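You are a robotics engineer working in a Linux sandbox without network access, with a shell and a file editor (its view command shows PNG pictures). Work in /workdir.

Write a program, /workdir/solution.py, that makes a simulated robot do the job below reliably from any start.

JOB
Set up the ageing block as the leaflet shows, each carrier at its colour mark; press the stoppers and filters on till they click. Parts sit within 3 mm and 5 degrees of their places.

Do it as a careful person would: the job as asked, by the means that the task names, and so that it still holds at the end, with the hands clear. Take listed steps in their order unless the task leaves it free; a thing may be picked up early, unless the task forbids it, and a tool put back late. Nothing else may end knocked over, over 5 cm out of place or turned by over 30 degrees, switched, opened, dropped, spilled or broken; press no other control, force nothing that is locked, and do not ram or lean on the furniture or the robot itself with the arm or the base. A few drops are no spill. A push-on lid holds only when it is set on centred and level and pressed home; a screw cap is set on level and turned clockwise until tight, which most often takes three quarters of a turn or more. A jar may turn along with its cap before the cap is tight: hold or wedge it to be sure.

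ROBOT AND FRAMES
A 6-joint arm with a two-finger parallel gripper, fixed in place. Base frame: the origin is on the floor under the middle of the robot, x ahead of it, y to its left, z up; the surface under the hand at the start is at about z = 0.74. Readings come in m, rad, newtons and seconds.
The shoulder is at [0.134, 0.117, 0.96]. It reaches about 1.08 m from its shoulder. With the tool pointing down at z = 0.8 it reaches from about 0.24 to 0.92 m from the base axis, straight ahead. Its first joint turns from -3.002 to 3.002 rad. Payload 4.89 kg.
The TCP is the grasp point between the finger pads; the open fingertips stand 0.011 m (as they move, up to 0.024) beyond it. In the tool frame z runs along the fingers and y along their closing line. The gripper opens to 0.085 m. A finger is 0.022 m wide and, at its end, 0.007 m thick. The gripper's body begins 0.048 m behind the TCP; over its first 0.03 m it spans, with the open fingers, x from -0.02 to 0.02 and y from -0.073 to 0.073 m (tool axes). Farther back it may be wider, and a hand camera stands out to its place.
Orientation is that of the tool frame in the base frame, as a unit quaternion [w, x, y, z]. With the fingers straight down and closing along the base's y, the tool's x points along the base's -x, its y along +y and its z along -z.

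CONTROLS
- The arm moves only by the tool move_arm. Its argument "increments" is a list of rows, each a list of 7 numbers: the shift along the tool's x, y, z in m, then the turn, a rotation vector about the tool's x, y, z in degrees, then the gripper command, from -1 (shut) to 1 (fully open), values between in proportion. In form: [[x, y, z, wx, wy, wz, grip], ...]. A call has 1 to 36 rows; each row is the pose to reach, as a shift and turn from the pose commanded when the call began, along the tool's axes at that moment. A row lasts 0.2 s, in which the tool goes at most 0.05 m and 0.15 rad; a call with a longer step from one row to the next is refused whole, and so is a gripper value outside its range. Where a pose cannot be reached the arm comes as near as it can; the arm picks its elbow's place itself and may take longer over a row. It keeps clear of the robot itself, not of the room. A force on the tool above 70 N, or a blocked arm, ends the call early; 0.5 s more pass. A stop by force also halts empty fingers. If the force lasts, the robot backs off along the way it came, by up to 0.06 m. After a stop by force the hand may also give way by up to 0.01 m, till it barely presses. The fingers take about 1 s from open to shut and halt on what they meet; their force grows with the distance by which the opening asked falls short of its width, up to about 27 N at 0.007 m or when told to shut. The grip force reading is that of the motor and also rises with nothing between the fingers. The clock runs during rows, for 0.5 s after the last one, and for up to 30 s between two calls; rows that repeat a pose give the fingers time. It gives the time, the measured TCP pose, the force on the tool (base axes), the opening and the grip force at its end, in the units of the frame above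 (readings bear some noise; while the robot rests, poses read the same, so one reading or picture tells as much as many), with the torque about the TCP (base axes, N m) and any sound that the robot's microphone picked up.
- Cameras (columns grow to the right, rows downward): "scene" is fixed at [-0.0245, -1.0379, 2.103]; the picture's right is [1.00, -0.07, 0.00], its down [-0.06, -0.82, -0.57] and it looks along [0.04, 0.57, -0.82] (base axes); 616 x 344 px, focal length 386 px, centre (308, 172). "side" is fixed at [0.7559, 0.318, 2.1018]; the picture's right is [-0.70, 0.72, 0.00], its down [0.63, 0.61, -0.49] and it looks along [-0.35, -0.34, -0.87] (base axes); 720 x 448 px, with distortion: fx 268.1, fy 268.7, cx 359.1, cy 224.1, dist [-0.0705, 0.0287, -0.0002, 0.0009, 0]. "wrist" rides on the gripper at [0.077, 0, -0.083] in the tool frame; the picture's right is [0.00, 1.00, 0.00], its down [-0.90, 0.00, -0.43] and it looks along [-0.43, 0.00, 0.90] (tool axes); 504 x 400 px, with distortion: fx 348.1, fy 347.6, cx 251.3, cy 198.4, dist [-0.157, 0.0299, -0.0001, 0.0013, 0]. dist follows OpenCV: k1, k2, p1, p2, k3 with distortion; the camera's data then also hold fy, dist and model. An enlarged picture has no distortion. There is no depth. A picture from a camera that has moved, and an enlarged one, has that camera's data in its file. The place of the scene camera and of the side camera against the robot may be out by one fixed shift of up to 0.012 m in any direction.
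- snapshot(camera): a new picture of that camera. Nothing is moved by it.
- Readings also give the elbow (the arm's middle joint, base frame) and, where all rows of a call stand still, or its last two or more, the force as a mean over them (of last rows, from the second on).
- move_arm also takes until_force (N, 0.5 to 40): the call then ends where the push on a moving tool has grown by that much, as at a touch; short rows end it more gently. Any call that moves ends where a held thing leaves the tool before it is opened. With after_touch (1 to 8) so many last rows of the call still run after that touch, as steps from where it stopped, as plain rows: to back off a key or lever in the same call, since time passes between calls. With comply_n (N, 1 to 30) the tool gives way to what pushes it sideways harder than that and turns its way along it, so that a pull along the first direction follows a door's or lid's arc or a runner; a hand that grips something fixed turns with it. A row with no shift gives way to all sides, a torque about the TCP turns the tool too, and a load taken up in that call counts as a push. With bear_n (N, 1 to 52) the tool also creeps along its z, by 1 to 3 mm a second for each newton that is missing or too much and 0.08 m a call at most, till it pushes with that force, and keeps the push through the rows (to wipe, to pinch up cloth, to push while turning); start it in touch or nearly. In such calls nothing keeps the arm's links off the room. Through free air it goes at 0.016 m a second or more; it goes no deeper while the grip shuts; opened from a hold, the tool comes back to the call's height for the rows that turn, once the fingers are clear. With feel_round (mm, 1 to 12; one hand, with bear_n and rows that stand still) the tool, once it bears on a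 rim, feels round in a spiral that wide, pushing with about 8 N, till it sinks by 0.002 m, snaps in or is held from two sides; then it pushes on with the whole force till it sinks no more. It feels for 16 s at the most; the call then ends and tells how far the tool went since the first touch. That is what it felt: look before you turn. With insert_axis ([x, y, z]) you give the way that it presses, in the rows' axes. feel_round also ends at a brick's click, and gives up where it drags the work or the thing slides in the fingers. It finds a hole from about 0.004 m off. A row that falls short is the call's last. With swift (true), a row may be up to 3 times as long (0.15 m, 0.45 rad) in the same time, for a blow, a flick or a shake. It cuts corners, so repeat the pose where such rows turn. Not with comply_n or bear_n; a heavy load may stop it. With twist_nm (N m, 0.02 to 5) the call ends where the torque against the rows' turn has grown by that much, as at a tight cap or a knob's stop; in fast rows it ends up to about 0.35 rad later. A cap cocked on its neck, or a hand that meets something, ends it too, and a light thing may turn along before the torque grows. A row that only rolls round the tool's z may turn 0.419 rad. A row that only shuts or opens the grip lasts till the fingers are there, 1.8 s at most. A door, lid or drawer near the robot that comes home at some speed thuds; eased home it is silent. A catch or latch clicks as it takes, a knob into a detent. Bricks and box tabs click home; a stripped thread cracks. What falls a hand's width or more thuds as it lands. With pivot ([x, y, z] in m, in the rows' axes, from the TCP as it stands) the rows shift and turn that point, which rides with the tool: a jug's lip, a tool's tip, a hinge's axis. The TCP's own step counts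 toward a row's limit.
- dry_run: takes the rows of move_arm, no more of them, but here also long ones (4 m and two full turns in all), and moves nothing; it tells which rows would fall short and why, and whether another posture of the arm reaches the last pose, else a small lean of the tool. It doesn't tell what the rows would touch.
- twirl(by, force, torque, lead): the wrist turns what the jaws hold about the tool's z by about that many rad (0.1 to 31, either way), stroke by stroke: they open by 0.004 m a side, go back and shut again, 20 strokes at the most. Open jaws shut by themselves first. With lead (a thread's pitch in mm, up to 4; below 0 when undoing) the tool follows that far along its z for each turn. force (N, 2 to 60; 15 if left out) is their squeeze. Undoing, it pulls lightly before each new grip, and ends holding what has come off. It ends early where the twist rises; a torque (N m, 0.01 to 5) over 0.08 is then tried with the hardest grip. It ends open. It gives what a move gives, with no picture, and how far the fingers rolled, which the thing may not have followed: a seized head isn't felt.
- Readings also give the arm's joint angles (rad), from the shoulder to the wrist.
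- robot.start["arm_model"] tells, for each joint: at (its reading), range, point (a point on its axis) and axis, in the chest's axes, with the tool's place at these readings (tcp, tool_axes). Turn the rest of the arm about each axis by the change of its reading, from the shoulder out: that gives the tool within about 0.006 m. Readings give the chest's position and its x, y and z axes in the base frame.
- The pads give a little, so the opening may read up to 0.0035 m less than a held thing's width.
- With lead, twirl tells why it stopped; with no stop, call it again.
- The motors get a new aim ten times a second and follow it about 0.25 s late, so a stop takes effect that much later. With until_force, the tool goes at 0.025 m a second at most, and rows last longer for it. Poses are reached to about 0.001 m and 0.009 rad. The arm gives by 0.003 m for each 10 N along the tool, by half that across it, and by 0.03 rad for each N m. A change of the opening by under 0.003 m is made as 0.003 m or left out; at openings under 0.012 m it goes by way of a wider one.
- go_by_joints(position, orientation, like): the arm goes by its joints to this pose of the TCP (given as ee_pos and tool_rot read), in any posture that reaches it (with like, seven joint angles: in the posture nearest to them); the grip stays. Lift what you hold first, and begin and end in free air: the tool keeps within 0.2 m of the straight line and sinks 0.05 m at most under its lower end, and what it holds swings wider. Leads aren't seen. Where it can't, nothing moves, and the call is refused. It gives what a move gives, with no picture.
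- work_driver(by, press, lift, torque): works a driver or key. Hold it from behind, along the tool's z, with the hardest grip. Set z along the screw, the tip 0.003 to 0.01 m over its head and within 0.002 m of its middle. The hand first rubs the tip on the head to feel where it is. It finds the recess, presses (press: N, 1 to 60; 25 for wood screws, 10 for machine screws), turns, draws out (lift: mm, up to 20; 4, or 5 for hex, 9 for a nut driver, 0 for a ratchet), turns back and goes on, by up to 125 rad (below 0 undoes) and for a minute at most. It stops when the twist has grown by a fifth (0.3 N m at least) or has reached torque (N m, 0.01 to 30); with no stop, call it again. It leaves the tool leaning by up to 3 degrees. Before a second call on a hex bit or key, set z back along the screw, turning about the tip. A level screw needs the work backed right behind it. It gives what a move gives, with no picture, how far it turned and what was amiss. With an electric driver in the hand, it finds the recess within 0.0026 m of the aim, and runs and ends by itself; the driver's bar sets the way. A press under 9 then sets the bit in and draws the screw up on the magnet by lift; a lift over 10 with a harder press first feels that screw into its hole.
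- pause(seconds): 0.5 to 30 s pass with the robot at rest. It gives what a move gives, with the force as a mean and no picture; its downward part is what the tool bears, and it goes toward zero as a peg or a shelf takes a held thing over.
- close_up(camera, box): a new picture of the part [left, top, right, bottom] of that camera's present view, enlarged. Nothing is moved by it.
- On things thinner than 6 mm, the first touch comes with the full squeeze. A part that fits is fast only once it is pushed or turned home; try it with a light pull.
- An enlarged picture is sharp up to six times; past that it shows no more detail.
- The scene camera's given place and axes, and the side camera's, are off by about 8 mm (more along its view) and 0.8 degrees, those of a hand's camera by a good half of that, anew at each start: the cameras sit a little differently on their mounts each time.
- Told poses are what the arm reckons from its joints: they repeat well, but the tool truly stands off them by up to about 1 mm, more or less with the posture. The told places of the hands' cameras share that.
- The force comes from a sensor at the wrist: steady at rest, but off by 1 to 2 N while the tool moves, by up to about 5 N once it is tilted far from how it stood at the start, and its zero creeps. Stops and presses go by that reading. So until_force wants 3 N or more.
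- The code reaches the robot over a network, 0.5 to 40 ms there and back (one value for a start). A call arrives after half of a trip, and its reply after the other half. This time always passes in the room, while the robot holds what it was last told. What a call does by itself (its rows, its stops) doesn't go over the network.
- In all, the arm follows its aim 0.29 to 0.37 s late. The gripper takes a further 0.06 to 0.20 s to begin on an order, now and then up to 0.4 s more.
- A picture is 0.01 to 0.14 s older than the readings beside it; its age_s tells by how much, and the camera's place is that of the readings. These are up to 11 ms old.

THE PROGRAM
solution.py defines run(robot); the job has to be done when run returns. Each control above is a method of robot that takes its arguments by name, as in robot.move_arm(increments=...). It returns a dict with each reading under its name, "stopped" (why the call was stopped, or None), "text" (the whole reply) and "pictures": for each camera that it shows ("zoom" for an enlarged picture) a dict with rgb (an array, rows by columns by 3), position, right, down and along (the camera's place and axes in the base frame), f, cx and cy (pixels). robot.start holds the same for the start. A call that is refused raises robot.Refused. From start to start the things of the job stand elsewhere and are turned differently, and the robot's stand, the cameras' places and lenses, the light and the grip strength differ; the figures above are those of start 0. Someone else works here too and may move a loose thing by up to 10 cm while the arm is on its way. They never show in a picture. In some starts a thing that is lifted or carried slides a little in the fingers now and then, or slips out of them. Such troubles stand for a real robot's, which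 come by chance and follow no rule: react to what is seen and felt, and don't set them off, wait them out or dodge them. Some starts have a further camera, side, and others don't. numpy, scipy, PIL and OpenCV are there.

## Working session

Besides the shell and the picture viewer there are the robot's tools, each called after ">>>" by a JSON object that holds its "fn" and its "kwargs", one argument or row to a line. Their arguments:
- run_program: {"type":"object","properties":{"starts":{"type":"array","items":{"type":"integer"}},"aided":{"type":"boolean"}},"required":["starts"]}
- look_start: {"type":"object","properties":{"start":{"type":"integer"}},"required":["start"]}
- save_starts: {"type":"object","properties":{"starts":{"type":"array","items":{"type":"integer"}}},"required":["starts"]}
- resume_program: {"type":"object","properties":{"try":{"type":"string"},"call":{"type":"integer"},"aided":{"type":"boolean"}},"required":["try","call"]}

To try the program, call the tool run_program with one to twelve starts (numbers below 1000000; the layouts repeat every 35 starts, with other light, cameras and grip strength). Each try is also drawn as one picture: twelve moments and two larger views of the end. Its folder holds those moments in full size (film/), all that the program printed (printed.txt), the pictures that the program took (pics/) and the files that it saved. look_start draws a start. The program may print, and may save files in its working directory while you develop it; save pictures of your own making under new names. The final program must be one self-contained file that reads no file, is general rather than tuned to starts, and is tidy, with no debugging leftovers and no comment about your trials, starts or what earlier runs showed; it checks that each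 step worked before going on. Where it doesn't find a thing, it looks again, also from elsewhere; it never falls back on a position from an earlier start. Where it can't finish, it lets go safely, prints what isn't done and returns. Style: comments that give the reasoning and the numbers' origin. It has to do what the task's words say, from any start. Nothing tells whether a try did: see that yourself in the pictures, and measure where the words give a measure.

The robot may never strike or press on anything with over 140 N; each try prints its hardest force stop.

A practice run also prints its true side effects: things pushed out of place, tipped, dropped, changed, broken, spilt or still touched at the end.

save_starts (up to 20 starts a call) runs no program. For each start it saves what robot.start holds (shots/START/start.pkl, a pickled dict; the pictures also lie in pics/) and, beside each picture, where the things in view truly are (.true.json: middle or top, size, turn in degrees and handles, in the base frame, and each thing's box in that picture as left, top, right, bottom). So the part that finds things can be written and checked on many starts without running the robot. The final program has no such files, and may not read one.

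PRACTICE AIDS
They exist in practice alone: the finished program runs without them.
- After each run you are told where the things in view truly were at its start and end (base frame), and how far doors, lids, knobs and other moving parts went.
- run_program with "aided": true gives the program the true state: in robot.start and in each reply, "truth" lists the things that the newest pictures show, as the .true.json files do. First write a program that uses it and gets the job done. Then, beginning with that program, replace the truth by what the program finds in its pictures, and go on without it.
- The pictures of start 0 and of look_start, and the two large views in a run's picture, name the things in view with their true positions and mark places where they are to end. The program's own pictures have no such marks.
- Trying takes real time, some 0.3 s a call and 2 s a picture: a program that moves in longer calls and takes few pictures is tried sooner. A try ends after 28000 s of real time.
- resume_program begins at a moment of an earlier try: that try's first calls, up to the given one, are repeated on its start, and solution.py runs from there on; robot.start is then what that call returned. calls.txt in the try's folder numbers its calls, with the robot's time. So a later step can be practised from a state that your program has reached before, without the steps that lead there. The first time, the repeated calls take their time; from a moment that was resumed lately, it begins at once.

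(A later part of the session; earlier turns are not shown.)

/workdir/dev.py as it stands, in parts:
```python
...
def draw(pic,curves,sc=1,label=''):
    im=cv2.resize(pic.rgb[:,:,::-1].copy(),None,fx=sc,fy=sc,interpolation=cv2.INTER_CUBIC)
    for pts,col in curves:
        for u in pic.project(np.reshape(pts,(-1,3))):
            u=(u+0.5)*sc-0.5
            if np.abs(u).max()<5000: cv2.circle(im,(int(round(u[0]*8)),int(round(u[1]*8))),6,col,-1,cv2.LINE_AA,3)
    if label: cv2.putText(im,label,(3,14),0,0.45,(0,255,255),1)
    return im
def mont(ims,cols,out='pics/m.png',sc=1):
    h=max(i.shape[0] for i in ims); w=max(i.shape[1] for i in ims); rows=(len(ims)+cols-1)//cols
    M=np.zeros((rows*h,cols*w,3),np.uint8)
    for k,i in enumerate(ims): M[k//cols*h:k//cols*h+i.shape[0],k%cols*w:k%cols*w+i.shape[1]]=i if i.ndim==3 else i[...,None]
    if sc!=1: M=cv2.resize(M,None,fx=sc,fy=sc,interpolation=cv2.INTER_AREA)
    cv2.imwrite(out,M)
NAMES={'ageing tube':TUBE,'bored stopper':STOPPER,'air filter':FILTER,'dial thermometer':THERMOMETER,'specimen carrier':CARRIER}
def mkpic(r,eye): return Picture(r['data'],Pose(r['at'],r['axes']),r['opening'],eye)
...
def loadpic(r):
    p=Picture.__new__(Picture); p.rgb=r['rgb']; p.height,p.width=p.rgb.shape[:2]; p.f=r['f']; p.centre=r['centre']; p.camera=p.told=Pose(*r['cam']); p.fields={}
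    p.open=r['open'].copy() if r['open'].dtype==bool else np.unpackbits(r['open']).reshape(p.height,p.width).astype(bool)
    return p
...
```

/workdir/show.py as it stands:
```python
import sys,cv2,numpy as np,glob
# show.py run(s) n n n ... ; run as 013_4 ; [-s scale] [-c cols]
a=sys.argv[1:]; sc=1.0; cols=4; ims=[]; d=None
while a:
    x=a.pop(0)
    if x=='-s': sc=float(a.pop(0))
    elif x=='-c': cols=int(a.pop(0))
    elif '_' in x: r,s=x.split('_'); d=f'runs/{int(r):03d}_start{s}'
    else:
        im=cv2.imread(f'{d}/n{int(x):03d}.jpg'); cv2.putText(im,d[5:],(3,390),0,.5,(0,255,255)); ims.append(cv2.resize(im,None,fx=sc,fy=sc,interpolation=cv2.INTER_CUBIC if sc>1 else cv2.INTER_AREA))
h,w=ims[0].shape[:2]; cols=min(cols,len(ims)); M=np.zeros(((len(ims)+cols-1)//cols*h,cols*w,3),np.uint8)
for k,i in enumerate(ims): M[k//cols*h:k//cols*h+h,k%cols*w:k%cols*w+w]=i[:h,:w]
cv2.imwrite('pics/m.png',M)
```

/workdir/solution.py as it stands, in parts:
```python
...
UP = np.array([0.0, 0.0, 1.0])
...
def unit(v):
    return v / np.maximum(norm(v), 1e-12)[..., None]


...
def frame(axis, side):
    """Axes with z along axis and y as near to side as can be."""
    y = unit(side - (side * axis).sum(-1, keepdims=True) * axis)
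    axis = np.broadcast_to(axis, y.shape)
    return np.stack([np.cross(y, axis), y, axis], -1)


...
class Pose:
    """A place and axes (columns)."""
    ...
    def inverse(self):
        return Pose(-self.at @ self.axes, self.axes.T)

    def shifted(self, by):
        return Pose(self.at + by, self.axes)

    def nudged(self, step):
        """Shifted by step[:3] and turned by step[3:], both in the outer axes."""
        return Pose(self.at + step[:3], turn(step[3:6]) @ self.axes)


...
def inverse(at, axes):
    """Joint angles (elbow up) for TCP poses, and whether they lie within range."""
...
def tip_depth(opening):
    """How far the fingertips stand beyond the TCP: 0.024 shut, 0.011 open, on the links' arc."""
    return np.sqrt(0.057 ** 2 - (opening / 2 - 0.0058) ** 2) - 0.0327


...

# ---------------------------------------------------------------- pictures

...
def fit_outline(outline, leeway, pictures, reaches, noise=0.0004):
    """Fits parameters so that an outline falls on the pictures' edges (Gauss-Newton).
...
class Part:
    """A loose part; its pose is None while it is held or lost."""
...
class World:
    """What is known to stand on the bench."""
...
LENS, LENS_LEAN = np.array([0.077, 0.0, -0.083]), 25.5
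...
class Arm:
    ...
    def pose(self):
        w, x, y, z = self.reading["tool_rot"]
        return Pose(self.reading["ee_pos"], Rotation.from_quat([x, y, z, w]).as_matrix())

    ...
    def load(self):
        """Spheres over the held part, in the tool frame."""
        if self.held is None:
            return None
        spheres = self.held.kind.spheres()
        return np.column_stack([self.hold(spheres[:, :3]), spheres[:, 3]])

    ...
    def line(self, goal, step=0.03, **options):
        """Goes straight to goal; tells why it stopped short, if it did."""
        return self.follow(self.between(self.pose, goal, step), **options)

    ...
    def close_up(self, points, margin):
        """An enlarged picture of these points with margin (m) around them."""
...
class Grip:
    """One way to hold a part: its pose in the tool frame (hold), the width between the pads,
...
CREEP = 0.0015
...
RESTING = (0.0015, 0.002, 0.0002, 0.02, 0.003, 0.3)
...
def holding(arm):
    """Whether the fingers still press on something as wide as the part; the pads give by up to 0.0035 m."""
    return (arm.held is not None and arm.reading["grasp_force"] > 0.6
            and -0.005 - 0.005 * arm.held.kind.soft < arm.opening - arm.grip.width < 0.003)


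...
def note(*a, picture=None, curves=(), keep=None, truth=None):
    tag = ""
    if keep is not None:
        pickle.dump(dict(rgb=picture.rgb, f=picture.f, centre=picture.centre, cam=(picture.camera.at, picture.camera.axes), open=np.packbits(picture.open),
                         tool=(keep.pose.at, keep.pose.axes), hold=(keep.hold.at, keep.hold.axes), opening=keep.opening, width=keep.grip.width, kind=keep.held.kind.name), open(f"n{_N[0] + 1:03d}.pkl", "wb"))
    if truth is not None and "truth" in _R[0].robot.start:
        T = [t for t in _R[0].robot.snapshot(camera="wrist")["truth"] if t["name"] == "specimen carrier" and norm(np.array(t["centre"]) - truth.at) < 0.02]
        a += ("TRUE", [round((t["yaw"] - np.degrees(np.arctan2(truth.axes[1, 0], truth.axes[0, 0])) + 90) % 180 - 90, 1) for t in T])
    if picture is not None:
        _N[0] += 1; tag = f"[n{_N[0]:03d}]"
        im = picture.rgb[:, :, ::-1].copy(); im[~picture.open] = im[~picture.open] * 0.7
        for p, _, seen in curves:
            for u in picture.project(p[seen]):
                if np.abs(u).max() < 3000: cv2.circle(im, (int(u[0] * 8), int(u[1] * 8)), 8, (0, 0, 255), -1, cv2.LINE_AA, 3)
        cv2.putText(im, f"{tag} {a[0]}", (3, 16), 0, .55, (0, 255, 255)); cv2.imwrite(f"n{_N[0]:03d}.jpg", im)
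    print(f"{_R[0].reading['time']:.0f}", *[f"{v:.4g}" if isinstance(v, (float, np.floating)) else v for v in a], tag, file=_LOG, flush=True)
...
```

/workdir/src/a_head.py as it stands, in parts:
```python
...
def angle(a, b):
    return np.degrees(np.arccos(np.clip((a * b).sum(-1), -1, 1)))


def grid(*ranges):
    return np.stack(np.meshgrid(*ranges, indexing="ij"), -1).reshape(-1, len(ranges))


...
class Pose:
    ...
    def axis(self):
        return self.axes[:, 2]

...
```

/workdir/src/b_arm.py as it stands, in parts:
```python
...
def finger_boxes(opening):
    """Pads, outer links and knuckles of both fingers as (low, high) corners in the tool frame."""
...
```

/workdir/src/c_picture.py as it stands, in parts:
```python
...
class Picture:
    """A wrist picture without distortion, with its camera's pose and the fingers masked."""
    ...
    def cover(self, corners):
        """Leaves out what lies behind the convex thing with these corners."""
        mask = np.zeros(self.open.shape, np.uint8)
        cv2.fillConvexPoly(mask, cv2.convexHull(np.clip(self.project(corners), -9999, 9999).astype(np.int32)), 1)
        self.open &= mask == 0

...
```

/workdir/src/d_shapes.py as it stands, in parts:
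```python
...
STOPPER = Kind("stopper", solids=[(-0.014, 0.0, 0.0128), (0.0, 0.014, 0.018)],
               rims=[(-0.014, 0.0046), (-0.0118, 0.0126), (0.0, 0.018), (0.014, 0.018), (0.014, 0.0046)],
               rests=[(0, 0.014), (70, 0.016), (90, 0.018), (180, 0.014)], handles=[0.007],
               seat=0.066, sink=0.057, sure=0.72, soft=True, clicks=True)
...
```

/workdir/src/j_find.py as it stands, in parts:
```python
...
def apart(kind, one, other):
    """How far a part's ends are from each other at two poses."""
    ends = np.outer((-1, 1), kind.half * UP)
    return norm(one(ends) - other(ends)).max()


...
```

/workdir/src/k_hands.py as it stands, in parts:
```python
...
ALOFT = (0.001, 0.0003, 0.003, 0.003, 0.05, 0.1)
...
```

```bash
cd /workdir && sed -n '/^8[5-9][0-9] /p;/^9[0-2][0-9] /p' runs/023_start14/log.txt | cut -c1-200; python3 show.py -c 3 -s 0.85 23_14 55 56 57 58 59 60; grep -n " 89[0-9]\.\| 90[0-9]\.\| 88[0-9]\." runs/023_start14/calls.txt
```

```text
852 inspect stopper 1.044 [ 0.669 -0.219  0.756] 70.38 0.0001834 
852 plan stopper 2.381 True -15 55.38 15 
859 hover stopper [0.865] 0.0004916 True [n055]
871 grip stopper 0.0323 0.036 -15 3 [-4.7  2.8 -4.1] 
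871 taken stopper 0.8301 [-0.125  0.033 -0.197] [-0.108  0.014 -0.142] [n056]
881 held stopper 0.785 [-0.279 -0.225 -1.523] [ 0.002  0.207 -0.003] first 0.785 other 0.785 [n057]
881 target 0.9419 [0.044 0.13  0.   ] [0.136 0.547] [n058]
894 push 15 36.6 [-1.1  0.9 -1.7] 0.0291 False 
900 push 22 7.302 [ 1.3 -0.4 -1. ] 0.0333 False 
905 push 30 4.802 [-1.7  0.   1.2] 0.0333 False 
909 push 38 -8.398 [ 1.2 -2.  20.4] 0.0328 False 
914 TROUBLE the stopper doesn't go home 
924 inspect stopper 0.00518 [ 0.819 -0.187  0.861] 3.831 0.006451 
455:455 880.8 s move_arm
456:456 880.8 s close_up
457:457 881.2 s close_up
458:458 883.2 s move_arm
459:459 884.3 s move_arm
460:460 885.4 s move_arm
461:461 886.5 s move_arm
462:462 889.3 s move_arm
463:463 890.6 s move_arm
464:464 892.3 s move_arm
465:465 894.1 s move_arm
466:466 896.6 s move_arm
467:467 899.8 s move_arm
468:468 900.9 s move_arm
469:469 904.7 s move_arm
470:470 909.0 s move_arm
```

View /workdir/pics/m.png

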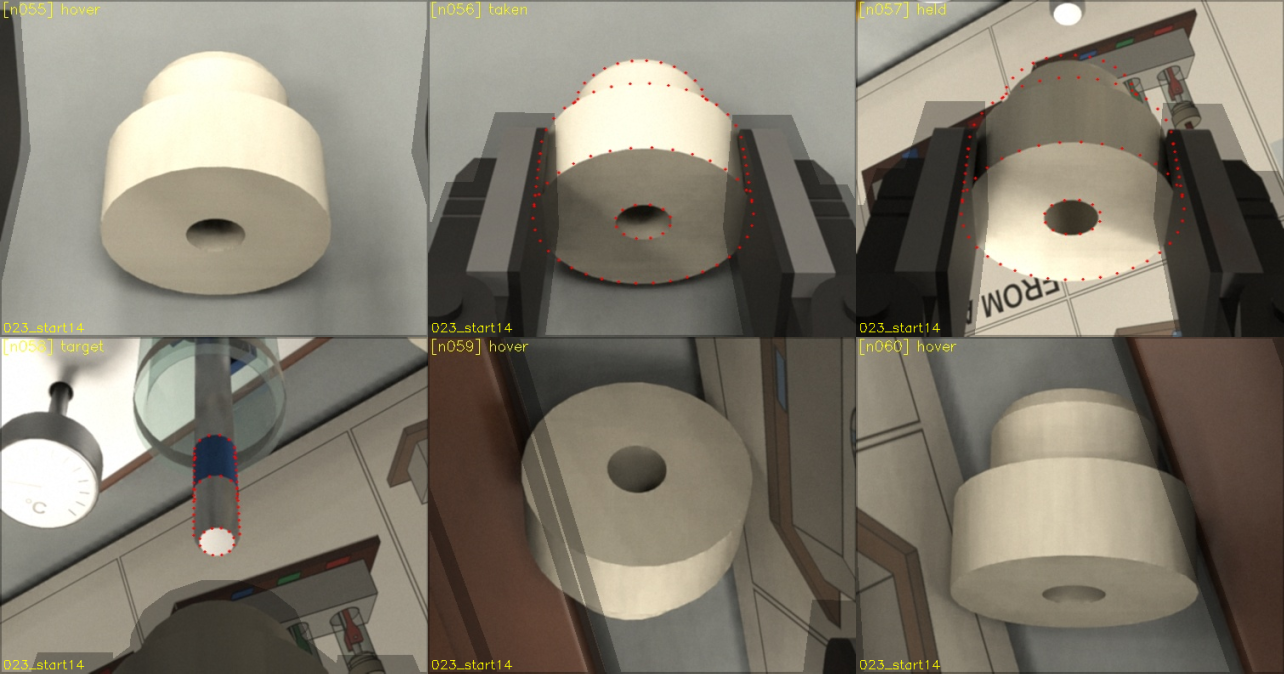

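```bash
cd /workdir && cat > drv/probe.py <<'EOF'

def run(robot):
    w=World(); arm=Arm(robot,w); arm.asked=0.0323
    ims=[]
    def shot(label):
        r=robot.close_up(camera="wrist",box=[150,110,354,272]); im=r["pictures"]["zoom"]["rgb"][:,:,::-1].copy()
        t=[(x['centre'],x['tilt']) for x in r.get('truth',[]) if x['name'] in('bored stopper','specimen carrier') and abs(x['centre'][1]+.186)<.02]
        cv2.putText(im,label,(3,16),0,.6,(0,255,255)); ims.append(im)
        print(label,np.round(arm.pose.at,4),arm.force,arm.opening,arm.reading['grasp_force'],str(arm.reading['stopped'])[:50],t)
    shot('0')
    for k in range(1,12):
        arm.line(arm.pose.shifted(-0.005*UP),step=CREEP,until_force=6); shot(str(k))
    cv2.imwrite('probe.jpg',np.vstack([np.hstack(ims[k:k+4]) for k in (0,4,8)])[::3*0+1,::1])
EOF
cp solution.py /tmp/keep.py; cat src/*.py drv/probe.py > solution.py
```

```text
(no output)
```

>>> {"fn": "resume_program", "kwargs": {
  "try": "023_start14",
  "call": 461,
  "aided": true
}}

```text
start 14: the program ran to its end; ended at 905 s after 23 calls; force stops 0; side effects: at stopper is still touched; picture: runs/024_start14/film.png
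truly, at the start (base frame, m): ageing block middle [0.815, -0.148, 0.768], turned -87.0 degrees; ageing tube middle [0.88, 0.078, 0.755], turned 89.0 degrees; specimen carrier middle [0.743, -0.426, 0.823], turned -98.0 degrees; ageing tube middle [0.641, -0.168, 0.795], turned -116.0 degrees; specimen carrier middle [0.734, -0.496, 0.823], turned -98.0 degrees; ageing tube middle [0.603, 0.13, 0.795], turned 114.0 degrees; specimen carrier middle [0.753, -0.357, 0.823], turned -98.0 degrees; dial thermometer middle [0.851, -0.422, 0.749], turned -159.0 degrees; bored stopper middle [0.834, 0.112, 0.754], turned 85.0 degrees; air filter middle [0.849, -0.334, 0.752], turned -29.0 degrees; bored stopper middle [0.602, 0.021, 0.754], turned 101.0 degrees; air filter middle [0.601, -0.532, 0.76], turned 84.0 degrees; bored stopper middle [0.629, -0.104, 0.754], turned -127.0 degrees; air filter middle [0.939, -0.452, 0.752], turned -83.0 degrees; carrier board middle [0.695, -0.45, 0.759], turned -98.0 degrees
truly, at the end (base frame, m): ageing block middle [0.815, -0.148, 0.768], turned -87.0 degrees; ageing tube middle [0.818, -0.186, 0.807], turned 95.0 degrees; specimen carrier middle [0.811, -0.066, 0.831], turned -87.0 degrees; ageing tube middle [0.814, -0.126, 0.807], turned -103.0 degrees; specimen carrier middle [0.813, -0.127, 0.831], turned -86.0 degrees; ageing tube middle [0.812, -0.066, 0.807], turned 102.0 degrees; specimen carrier middle [0.817, -0.185, 0.831], turned -85.0 degrees; dial thermometer middle [0.82, -0.238, 0.795], turned 35.0 degrees; bored stopper middle [0.822, -0.188, 0.911], turned -10.0 degrees; air filter middle [0.849, -0.334, 0.752], turned -29.0 degrees; bored stopper middle [0.814, -0.126, 0.862], turned 94.0 degrees; air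 filter middle [0.601, -0.532, 0.76], turned 84.0 degrees; bored stopper middle [0.812, -0.066, 0.862], turned -124.0 degrees; air filter middle [0.939, -0.452, 0.752], turned -83.0 degrees; ageing leaflet middle [0.997, -0.185, 0.873], turned -90.0 degrees; carrier board middle [0.695, -0.45, 0.759], turned -98.0 degrees
truly, parts that move: brown kit box lid turns from 90 (shut) to 0 (open) degrees: 0 at the start, 0 to 0 on the way, 0 at the end; brown kit box right lid wing turns from 90 (shut) to 0 (open) degrees: 0 at the start, 0 to 0 on the way, 0 at the end; brown kit box lid flap turns from 90 (shut) to 0 (open) degrees: 0 at the start, 0 to 0 on the way, 0 at the end
0 [ 0.8136 -0.1827  0.9489] [-0.7  1.  -1.4] 0.0323 2.7 None [([0.817, -0.185, 0.831], 0), ([0.82, -0.187, 0.922], 2)]
1 [ 0.8143 -0.1826  0.9462] [-0.7  0.6  2.2] 0.0323 3.4 None [([0.817, -0.185, 0.831], 0), ([0.82, -0.187, 0.92], 2)]
2 [ 0.8146 -0.1829  0.9408] [-1.2  1.   1. ] 0.0323 2.8 None [([0.815, -0.183, 0.831], 3), ([0.819, -0.186, 0.916], 26)]
3 [ 0.8144 -0.1829  0.936 ] [-0.6  0.7  1.2] 0.0328 3.9 None [([0.816, -0.184, 0.831], 1), ([0.819, -0.186, 0.911], 26)]
4 [ 0.8143 -0.1834  0.9324] [-0.9  0.5  5. ] 0.0333 5.3 None [([0.816, -0.185, 0.831], 1), ([0.819, -0.187, 0.911], 28)]
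5 [ 0.8142 -0.1832  0.9287] [-0.4  0.6  4.5] 0.0333 5.4 None [([0.816, -0.185, 0.831], 1), ([0.819, -0.187, 0.91], 29)]
6 [ 0.8142 -0.1833  0.9234] [-0.9  0.8  4.3] 0.0333 4.3 None [([0.816, -0.185, 0.831], 0), ([0.82, -0.188, 0.91], 30)]
7 [ 0.8144 -0.1833  0.9176] [-1.4  0.7  3.9] 0.0333 4.4 None [([0.817, -0.185, 0.831], 0), ([0.821, -0.188, 0.911], 31)]
8 [ 0.8148 -0.1831  0.9119] [-1.1  0.9  3.5] 0.0328 3.6 None [([0.817, -0.185, 0.831], 0), ([0.822, -0.188, 0.911], 31)]
9 [ 0.8146 -0.1826  0.9074] [-1.5  0.8  3. ] 0.0328 3.4 None [([0.817, -0.185, 0.831], 0), ([0.822, -0.188, 0.911], 31)]
10 [ 0.8142 -0.1827  0.9015] [-1.2  0.9  2.7] 0.0323 3.3 None [([0.817, -0.185, 0.831], 0), ([0.822, -0.188, 0.911], 31)]
11 [ 0.8146 -0.1827  0.897 ] [-1.1  1.1  1.8] 0.0323 2.5 None [([0.817, -0.185, 0.831], 0), ([0.822, -0.188, 0.911], 30)]
```

```bash
cd /workdir && cp /tmp/keep.py solution.py; cat >> dev.py <<'EOF'
import re
class Held:
    def __init__(s,r):
        s.pose=Pose(*r['tool']); s.hold=Pose(*r['hold']); s.opening=r['opening']; s.held=Part({k.name:k for k in NAMES.values()}[r['kind']]); s.grip=Grip(s.hold,r['width'],0)
def pairs(runs):
    "(dir, taken pkl, [held pkls])"
    for d in sorted(d for r in runs for d in glob.glob(f'/workdir/runs/{r:03d}_start*')):
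        cur=None
        for l in open(d+'/log.txt'):
            m=re.search(r'^\d+ (taken|held) .*\[n(\d+)\]',l)
            if m and os.path.exists(f'{d}/n{m[2]}.pkl'):
                r=pickle.load(open(f'{d}/n{m[2]}.pkl','rb')); r['n']=int(m[2])
                if m[1]=='taken': cur=r
                elif cur: yield d.split('/')[-1],cur,r; cur=None
EOF
cat > t.py <<'EOF'
from dev import *
def fit(arm, picture, leeway, start=np.zeros(8),sizes=(0.02,0)):
    kind, tool, hold = arm.held.kind, arm.pose, arm.hold
    closing = np.array([0, 1.0, 0])
    shifts, turns = frame(UP @ tool.axes, closing), np.column_stack([np.cross(closing, hold.axis), closing, hold.axis])
    handle = hold.inverse()((tip_depth(arm.opening) - 0.008) * UP)[2] * UP
    squash = min(arm.opening / arm.grip.width, 1) if kind.soft else 1
    def moved(x):
        x = start[:6] + x[:6]
        pivot = Pose(hold(handle), hold.axes).nudged(np.concatenate([shifts @ x[:3], turns @ x[3:]]))
        return Pose(pivot(-handle), pivot.axes)
    def outline(x, _):
        pose = moved(x)
        points, tangents, seen = kind.outline(pose, tool.inverse()(picture.camera.at))
        points = pose.at + (points - pose.at) * (1 + start[6]+x[6]) * (1, squash+start[7]+x[7], 1)
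        return tool(points), tangents @ tool.axes.T, seen
    x, _, shares = fit_outline(outline, (*leeway, *sizes), [picture], (0.0025, 0.0015, 0.001, 0.0005,0.0005))
    return shares[0], moved(x), start+x
R={}
for d,a,b in pairs((17,22,23)):
    A,B=Held(a),Held(b); sq=.03*A.held.kind.soft
    s0,h0,x0=fit(A,loadpic(a),RESTING,sizes=(.02,sq))
    B.hold=h0 if s0>.35 else B.hold
    st=np.r_[np.zeros(6),x0[6:]]
    s1,h1,x1=fit(B,loadpic(b),(.006,.0003,.006,.003,.05,.1),st,sizes=(0,0))
    sight=unit(h0.at-LENS); dv=(h1.at-B.hold.at)*1000
    R.setdefault(a['kind'],[]).append((dv@sight,dv@np.cross([0,1,0],sight),x0[6]*100,x0[7]*100,s0,s1,d,b['n']))
for k,r in R.items():
    v=np.array([x[:6] for x in r]); print(k,len(r),'median',np.median(v,0).round(2),'mad',(1.48*np.median(abs(v-np.median(v,0)),0)).round(2))
    print('   ',[(x[6][1:],x[7],round(float(x[0]),1),round(float(x[1]),1)) for x in r if abs(x[0]-np.median(v[:,0]))>2 or abs(x[1])>.7])
EOF
python3 t.py
```

```text
thermometer 18 median [-0.09 -0.8   0.57  0.    0.76  0.76] mad [1.72 1.18 0.82 0.   0.11 0.06]
    [('17_start2', 3, -0.8, -1.4), ('17_start3', 3, -0.3, 0.9), ('17_start6', 5, 2.1, -1.7), ('17_start7', 3, -3.0, 2.7), ('17_start8', 3, 0.3, -1.0), ('22_start10', 3, 0.1, -0.9), ('22_start11', 5, -1.2, 1.0), ('22_start12', 5, -1.3, -2.0), ('22_start14', 3, 2.6, -1.2), ('22_start18', 5, 2.9, -0.1), ('22_start19', 5, 1.2, -1.1), ('23_start18', 3, 2.4, 0.3), ('23_start21', 3, -0.9, 1.2), ('23_start25', 7, -0.8, -1.1), ('23_start30', 5, 3.0, -1.0), ('23_start31', 7, -3.1, 1.7)]
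tube 53 median [-0.16  0.02  0.3   0.    0.68  0.73] mad [0.53 0.33 0.31 0.   0.07 0.04]
    [('17_start3', 13, -0.0, -1.2), ('17_start7', 15, -2.5, 1.5), ('22_start14', 13, 4.5, 0.4), ('23_start14', 22, 2.8, -0.2), ('23_start18', 13, -0.8, 0.8), ('23_start30', 22, 5.0, -2.5)]
carrier 52 median [ 0.55 -0.01  0.22  0.    0.7   0.85] mad [0.62 0.36 0.24 0.   0.03 0.04]
    [('17_start6', 25, -0.8, 1.3), ('17_start6', 34, -1.7, 1.6), ('17_start6', 43, 1.3, -0.9), ('17_start7', 27, 1.3, -2.0), ('17_start7', 34, -0.1, -1.0), ('22_start10', 25, -0.2, -0.8), ('22_start10', 31, -2.3, -1.3), ('22_start19', 36, -0.6, 0.7), ('23_start31', 27, -0.8, 1.7), ('23_start31', 33, -1.1, 1.7), ('23_start31', 39, 0.6, -1.5)]
stopper 53 median [-0.1   0.08  0.58  2.03  0.88  0.86] mad [0.58 0.28 0.4  1.11 0.05 0.05]
    [('17_start9', 65, 0.9, -0.8), ('22_start10', 58, 0.4, -1.6), ('23_start14', 57, -0.6, -1.2), ('23_start18', 53, -7.0, 0.9), ('23_start18', 57, -2.1, 1.0), ('23_start25', 59, -0.3, -0.8), ('23_start31', 57, -0.8, -0.8)]
filter 51 median [0.13 0.09 0.44 0.   0.83 0.82] mad [0.53 0.5  0.37 0.   0.06 0.07]
    [('17_start7', 82, 3.9, -1.3), ('17_start8', 77, 0.9, -1.0), ('17_start9', 71, 1.4, 1.7), ('23_start21', 77, 0.1, 1.1), ('23_start30', 71, 2.4, 0.8)]
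```

```bash
cd /workdir && sed -i '/^R={}/,$d' t.py && cp t.py fitx.py && cat >> t.py <<'EOF'
ims=[]
for d,a,b in pairs((17,22,23)):
    if a['kind']!='stopper': continue
    A,B=Held(a),Held(b)
    s0,h0,x0=fit(A,loadpic(a),RESTING,sizes=(.02,.03))
    if abs(A.hold.axis[0])>.1 or abs(x0[6]-.0058)>.008 or angle(A.pose.axis,-UP)>10:
        print(d,a['n'],round(angle(A.pose.axis,-UP)),A.hold.at*1000,round(A.opening,4),(x0[6:]*100).round(1),round(s0,2))
    if d=='023_start14' and b['n']==57:
        for H,r in ((A,a),(B,b)):
            p=loadpic(r); s,h,x=fit(H,p,(.006,.0003,.006,.003,.1,.1),np.r_[np.zeros(6),.006,0],sizes=(0,.03)); print('  free',s,h.at*1000,x)
            pts,_,seen=STOPPER.outline(h,H.pose.inverse()(p.camera.at)); pts=h.at+(pts-h.at)*1.006*(1,H.opening/.036+x[7],1)
            ims.append(draw(p,[(H.pose(pts[seen]),(0,0,255))],1.3))
mont(ims,2)
EOF
python3 t.py
```

```text
017_start6 62 15 [-1.9419 -0.248  26.7604] 0.0347 [0.1 0.6] 0.74
017_start8 57 60 [-0.547   0.2869 25.3068] 0.0345 [0.5 1.2] 0.75
017_start9 64 15 [ 1.9916  0.5401 26.3924] 0.0341 [0.8 2.4] 0.85
022_start10 49 47 [-2.0222 -0.2752 25.9995] 0.0348 [0.2 1.1] 0.83
022_start10 57 55 [ 1.7159 -0.15   26.1164] 0.0328 [1.3 1.5] 0.85
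022_start11 54 15 [ 1.9387 -0.2193 27.0246] 0.0349 [0.1 1. ] 0.59
022_start14 61 15 [-6.1949 -0.1201 29.6356] 0.0344 [0.2 1.8] 0.82
022_start18 52 22 [-1.0002  0.2359 26.3851] 0.0348 [1.2 0.3] 0.84
023_start14 56 55 [ 1.9558 -0.206  26.8929] 0.0323 [1.  2.4] 0.84
  free 0.8420000672340393 [ 2.2165 -0.2259 26.14  ] [ 0.0005 -0.      0.0006  0.      0.005  -0.0001  0.006   0.0254]
  free 0.7897657155990601 [ 1.8838 -0.4358 24.5707] [-0.0006 -0.0003  0.002  -0.      0.002   0.      0.006   0.0095]
023_start18 52 18 [ 1.8682  0.2351 24.3926] 0.0344 [0.5 2.5] 0.77
023_start18 56 48 [ 2.0447  0.0472 26.3154] 0.0332 [1.  3.1] 0.9
023_start25 58 55 [ 1.68   -0.0433 26.1218] 0.0329 [1.1 3.1] 0.84
```

View /workdir/pics/m.png

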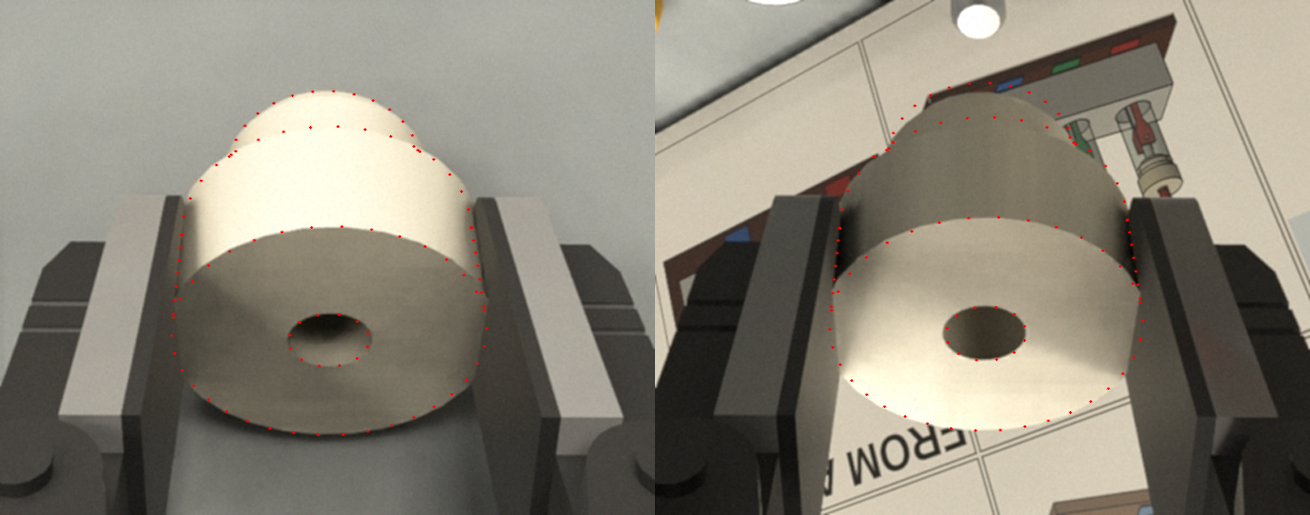

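```bash
cd /workdir && ls runs/024_start14/pics | head -5; cp fitx.py t.py; cat >> t.py <<'EOF'
r=pickle.load(open('runs/023_start14/n057.pkl','rb')); H=Held(r); p0=loadpic(r)
# eye from camera in tool frame
cam_tool=H.pose.inverse()*p0.camera; print(cam_tool.at)
f=sorted(glob.glob('runs/024_start14/pics/*zoom.json'))[0]; j=json.load(open(f)); j['rgb']=cv2.imread(f[:-5]+'.png')[:,:,::-1]
p=Picture(j,H.pose,H.opening,np.zeros(6)); p.camera=p0.camera; p.open[:]=True
for low, high in finger_boxes(H.opening): p.cover(H.pose(grid(*zip(low - 0.001, high + 0.001))))
ims=[]
for pic in (p0,p):
    F=[fit(H,pic,(.006,.0003,.006,.003,.1,.1),np.r_[a,0,u,0,pt,0,.008,0.02],sizes=(0,.03)) for a,u,pt in grid((-.003,0,.003),(-.003,0,.003),(-.1,0,.1))]
    F.sort(key=lambda f:-f[0])
    for s,h,x in F[:27:6]: print(round(s,2),(h.at*1000).round(1),round(np.degrees(x[4]),1),x[7].round(3))
    s,h,x=F[0]; pts,_,seen=STOPPER.outline(h,H.pose.inverse()(pic.camera.at)); pts=h.at+(pts-h.at)*1.008*(1,H.opening/.036+x[7],1)
    ims.append(draw(pic,[(H.pose(pts[seen]),(0,0,255))],1.3))
mont(ims,2)
print(H.pose.axes, H.hold.at, H.hold.axis, H.pose.axes.T@np.array([6.4,-4.3,-26.9]))
EOF
python3 t.py
```

```text
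510_zoom.json
510_zoom.png
512_zoom.json
512_zoom.png
515_zoom.json
[ 0.0733 -0.0047 -0.0854]
0.86 [-0.9 -0.3 27.9] -1.3 0.042
0.86 [-1.  -0.3 28. ] -1.4 0.043
0.84 [ 0.1 -0.4 26.7] -0.8 0.031
0.37 [ 0.2 -0.2 27.8] -8.2 0.016
0.17 [ 6.7 -0.2 28.9] 10.8 0.022
0.54 [-0.8 -0.2 27.4] -1.7 0.029
0.52 [-0.9 -0.2 27.5] -1.9 0.031
0.51 [-0.3 -0.2 26.7] -1.6 0.025
0.25 [ 8.5 -0.2 21.4] 10.0 0.019
0.14 [ 6.5 -0.2 27.8] -0.2 0.022
[[-0.7881  0.5753  0.2191]
 [ 0.5541  0.818  -0.1545]
 [-0.2681 -0.0003 -0.9634]] [ 0.0018 -0.0002  0.0267] [-0.2603  0.0018 -0.9655] [-0.2138  0.1737 27.9819]
```

View /workdir/pics/m.png

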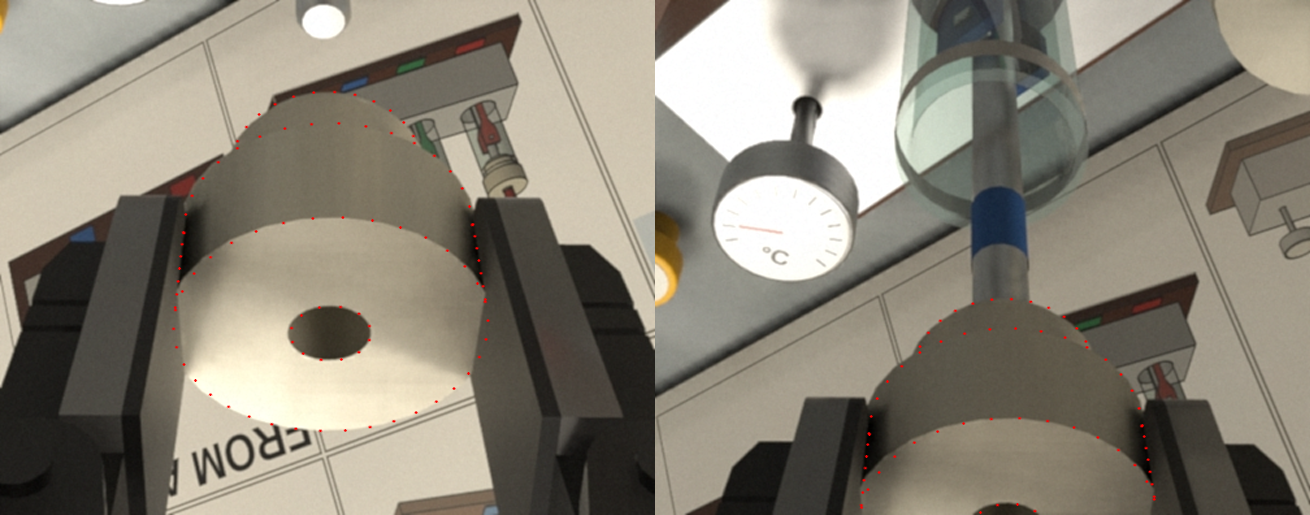

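```bash
cd /workdir && cp fitx.py t.py; cat >> t.py <<'EOF'
R={}
for i,(d,a,b) in enumerate(pairs((17,22,23))):
    if i%2!=int(sys.argv[1]): continue
    A,B=Held(a),Held(b); k=A.held.kind; sq=.03*k.soft; pb=loadpic(b)
    s0,h0,x0=fit(A,loadpic(a),RESTING,sizes=(.02,sq))
    if s0>.35: B.hold=h0
    st=np.r_[np.zeros(6),x0[6:] if s0>.35 else (.004,0)]
    so,ho,xo=fit(B,pb,ALOFT,sizes=(.02,0))
    F=[fit(B,pb,(.004,.0003,.004,.003,.05,.1),st+np.r_[ac,0,u,0,pt,0,0,0],sizes=(.004,sq/3)) for ac,u,pt in grid((-.003,0,.003),(-.006,-.003,0,.003),(-.15,0,.15))]
    s1,h1,x1=max(F,key=lambda f:f[0]-5*apart(k,f[1],B.hold))
    tip=lambda h:h(-k.half*UP); dv=(tip(h1)-tip(ho))*1000; dv-=ho.axis*(dv@ho.axis)
    R.setdefault(a['kind'],[]).append((so,s1,dv[0],d,b['n'],(h1.at-B.hold.at)*1000,np.degrees(x1[4])))
pickle.dump(R,open(f'cache/h{sys.argv[1]}.pkl','wb'))
EOF
cat > t2.py <<'EOF'
import pickle,numpy as np
np.set_printoptions(precision=1,suppress=True)
R={}
for h in (0,1):
    for k,v in pickle.load(open(f'cache/h{h}.pkl','rb')).items(): R.setdefault(k,[]).extend(v)
for k,r in R.items():
    v=np.array([x[:3] for x in r]); print(k,len(r),'gain %.3f'%np.median(v[:,1]-v[:,0]),'tip shift median %.2f rms %.2f'%(np.median(v[:,2]),v[:,2].std()))
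    for x in sorted(r,key=lambda x:x[3]):
        if abs(x[2])>1 or x[1]-x[0]>.06: print('   ',x[3],x[4],'%.2f %.2f  %.1f'%x[:3],x[5],round(x[6],1))
EOF
export OMP_NUM_THREADS=1 OPENBLAS_NUM_THREADS=1; (python3 t.py 0 > o0 & python3 t.py 1 > o1; wait); cat o0 o1; python3 t2.py
```

```text
thermometer 18 gain 0.021 tip shift median -0.66 rms 2.24
    017_start7 3 0.87 0.87  1.8 [ 3.7 -0.  -1.6] 2.2
    022_start11 5 0.76 0.80  1.4 [ 1.8 -0.4 -1.1] 0.8
    022_start18 5 0.80 0.80  -3.3 [-1.5  0.6  2.7] 1.8
    022_start19 5 0.77 0.82  -2.2 [-1.6  0.8  0.8] -0.4
    023_start18 3 0.78 0.78  -1.2 [-0.6  0.   2. ] -0.4
    023_start21 3 0.65 0.72  -8.1 [-4.5  0.2  6.6] -2.9
    023_start31 7 0.80 0.80  2.5 [ 3.  -0.  -2.1] 0.4
tube 53 gain 0.004 tip shift median -0.07 rms 0.76
    017_start7 22 0.49 0.51  -2.1 [-1.6 -0.   2.2] -0.4
    017_start7 15 0.79 0.79  -1.3 [ 0.6 -0.3  2.4] 1.3
    022_start19 13 0.74 0.84  -1.0 [-3.2 -0.1  4.6] 2.4
    023_start14 22 0.74 0.75  -1.7 [-1.1 -0.4  2.2] 1.0
    023_start30 22 0.48 0.52  -4.2 [-4.2 -0.   3.7] 1.4
carrier 52 gain 0.010 tip shift median -0.30 rms 0.35
    017_start7 27 0.42 0.58  -0.5 [-1.7  0.8  5.8] -1.1
    022_start10 31 0.78 0.79  -1.4 [-1.2 -1.1 -1.5] -0.6
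    023_start18 35 0.91 0.92  -1.1 [-1.5  0.   2.3] 0.7
    023_start30 37 0.79 0.79  -1.2 [-1.3 -0.3  2.3] 0.8
    023_start31 33 0.80 0.87  0.1 [ 2.1  0.2 -0.4] -0.3
stopper 53 gain 0.032 tip shift median -0.14 rms 0.71
    017_start8 44 0.83 0.92  0.2 [ 0.3  0.4 -0.1] 0.9
    017_start8 58 0.84 0.87  1.1 [ 0.9  0.4 -1.3] 0.3
    017_start9 65 0.82 0.86  -1.3 [-1.3  0.3  0.5] 0.2
    022_start11 49 0.72 0.83  -0.2 [-0.  -0.2 -0.2] -0.1
    022_start12 43 0.85 0.95  -0.1 [ 0.  -0.1 -0.2] 0.3
    022_start14 54 0.77 0.88  -1.0 [-0.1 -0.  -0.6] -2.4
    022_start14 62 0.89 0.89  1.4 [ 1.6  0.1 -1.4] 0.7
    022_start18 47 0.83 0.91  0.3 [ 0.6 -0.1 -0.4] 0.7
    022_start19 60 0.82 0.89  0.4 [ 0.2 -0.  -0.4] 1.0
    023_start14 57 0.77 0.84  -3.4 [-2.8 -0.1  1.4] -1.2
    023_start18 41 0.85 0.92  -0.0 [ 0.6 -0.  -0.4] 0.5
    023_start18 53 0.60 0.77  -0.6 [-0.4 -0.1 -1.1] -3.4
    023_start18 57 0.81 0.89  0.6 [ 1.3  0.2 -0.4] -0.2
    023_start21 41 0.69 0.75  1.1 [ 1.4 -0.  -0.9] 1.1
    023_start21 55 0.69 0.76  -0.3 [ 0. -0.  0.] 0.2
    023_start25 51 0.80 0.88  0.1 [0.  0.2 0.3] 0.9
    023_start25 59 0.65 0.76  -0.3 [-0.6 -0.3 -0.7] 0.5
    023_start31 57 0.72 0.78  -1.0 [-0.8 -0.1 -0.4] -0.6
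filter 51 gain 0.015 tip shift median -0.13 rms 0.74
    017_start2 76 0.74 0.81  0.6 [ 0.7 -0.2  0.2] 2.4
    017_start3 76 0.77 0.80  -1.2 [-0.1 -0.   0. ] -4.5
    017_start3 69 0.71 0.77  1.7 [ 1.3  0.2 -0.8] 3.2
    017_start7 82 0.52 0.57  -1.7 [-1.8  0.1  0.4] 0.7
    017_start8 77 0.85 0.86  -1.4 [-1.6  0.3  0.6] -1.9
    022_start11 67 0.78 0.84  -1.3 [-1.   0.3  0.4] -1.2
    022_start11 61 0.78 0.84  1.8 [ 1.4  0.1 -0.9] 3.0
    022_start12 73 0.90 0.93  1.1 [ 0.8 -0.  -1.2] 1.5
    023_start18 63 0.79 0.84  -1.4 [-1.2  0.1  1.2] -0.6
    023_start21 67 0.77 0.84  1.1 [ 0.5  0.1 -0.9] 2.9
    023_start21 61 0.79 0.84  1.5 [ 1.1  0.2 -0.8] 2.8
    023_start30 71 0.57 0.63  1.4 [ 1.3 -0.1 -0.3] 0.5
```

```bash
cd /workdir && for d in runs/022_* runs/023_*; do echo -n "${d#runs/0}: "; grep "grip stopper" $d/log.txt | awk '{printf "%s/%s ",$4*1000,$7}'; echo; done; sed -n '/^78[0-9] /p;/^79[0-9] /p;/^86[0-9] /p;/^87[0-9] /p' runs/023_start30/log.txt | cut -c1-140;  sed -n '/^26[0-9] /p;/^27[0-9] /p;/^28[0-9] /p' runs/023_start31/log.txt | cut -c1-140
```

```text
22_start10: 34.1/2.2 34.8/4.7 32.4/4.8 32.8/1.7 
22_start11: 34.9/3.9 32.3/3.6 34.9/3.5 
22_start12: 33.1/3.9 34.3/2.4 34.7/3.2 
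22_start14: 33.3/2.8 33.9/4.2 33.6/4.1 32.8/3.2 32.8/4.9 32.3/3.6 33.3/2.3 32.8/1.7 32.8/1.9 32.3/3 33.3/1.9 32.3/4 32.3/2.8 34.4/4.2 
22_start18: 32.8/1.9 34.8/4.4 
22_start19: 34.8/5.1 33.5/4.5 33.3/2.2 
23_start14: 33.9/1.6 33.9/1.6 33.3/2.6 32.3/3 
23_start18: 32.8/1.9 34.8/4.1 34.4/2.3 33.2/1.8 
23_start21: 34/1.7 34.4/2.3 32.8/2 
23_start25: 34.4/3.5 33.2/2.4 32.5/4 32.9/2.1 
23_start30: 32.7/3.3 34.7/2.7 34/4.2 33.7/3.4 
23_start31: 34/1.7 34.4/5.9 32.4/3 
784 inspect stopper 1.068 [ 0.721 -0.185  0.754] 0.04348 0.0001203 
784 plan stopper 0.1148 True 0 0.04348 2.561e-06 
789 hover stopper [0.921] 0.0006898 True [n053]
794 !! None stopped in row 3: the held thing left the tool; the commanded pose is now the measured one [ 0.72  -0.185  0.78 ] 0.0347 
794 grip stopper 0.0347 0.036 0 2.7 [0.8 0.6 0.3] 
794 taken stopper 0.8797 [-0.949 -0.668 -0.015] [-0.051  0.013  0.009] [n054]
797 TROUBLE the stopper didn't come up (None) 
863 hover stopper [0.913] 0.0006248 True [n055]
868 !! None stopped in row 3: the held thing left the tool; the commanded pose is now the measured one [ 0.72  -0.186  0.78 ] 0.0343 
870 grip stopper 0.034 0.036 0 4.2 [0.  1.1 0.2] 
870 taken stopper 0.8788 [-0.503 -0.484 -0.012] [-0.013  0.005  0.018] [n056]
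876 held stopper 0.8933 [ 0.251 -0.219  0.151] [-0.003  0.38   0.008] first 0.8933 other 0.9013 [n057]
876 target 0.9017 [0.66 0.35 0.  ] [ 0.928 -0.485] [n058]
265 inspect thermometer 0.5172 [ 0.945 -0.479  0.749] 80.77 0.001757 
265 plan thermometer 8.484 False -97.5 22.43 16.5 
272 hover thermometer [0.651] 0.001221 True [n001]
277 grip thermometer 0 0.004 -97.5 25.2 [ 0.  -1.2  4.5] 
277 taken thermometer 0.489 [-0.85   0.013  0.212] [-0.45   0.004  0.66 ] [n002]
278 TROUBLE the thermometer didn't come up (stopped in row 1: the held thing left the tool; the commanded pose is now the measured one) 
289 set down thermometer [-0.527 -0.07  -9.619] stopped in row 13: the force on the tool changed by as much as was asked; the commanded pose
```

```bash
cd /workdir && grep -h "grip thermometer" runs/01[4-7]*/log.txt runs/02[23]*/log.txt | awk '{printf "%s/%s/%s/%s  ",$4,$5,$6,$7}'; python3 show.py -c 3 -s 0.85 23_31 1 2 4 23_30 22 24 25
```

```text
0.0287/0.029/-30/[-0.3  0.0283/0.029/90/[-0.9  0.0283/0.029/-30/[  0.0285/0.029/-52.5/[-0.2  0/0.012/None/[0.4  0.0283/0.029/-30/[-1.9  0.0283/0.029/-82.5/[0.2  0.0283/0.029/-30/[-1.3  0.0283/0.029/-30/[-1.2  0.0283/0.029/-37.5/[  0.0285/0.029/-52.5/38.2  0.0283/0.029/-30/44  0.0283/0.029/-37.5/39.7  0.0283/0.029/-30/39.9  0.0283/0.029/-30/28.1  0.0289/0.029/-60/38.7  0.012/0.012/None/42.8  0.0283/0.029/-30/42.5  0.0283/0.029/-30/41.9  0.0283/0.029/-75/32.9  0.0283/0.029/-30/32.4  0.0121/0.012/None/31.5  0.0285/0.029/-30/32.3  0.0288/0.029/-45/26.9  0.0284/0.029/-37.5/40  0.0284/0.029/-30/39.9  0.0283/0.029/-45/44.1  0.0288/0.029/-45/27  0.0288/0.029/-30/39.7  0.0284/0.029/-30/37.2  0.0121/0.012/None/43.9  0.0288/0.029/-30/43.9  0.0287/0.029/-82.5/30.1  0.0284/0.029/-30/29.9  0/0.004/-97.5/25.2  0.012/0.012/None/35.1  0.0288/0.029/-30/34.4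  
```

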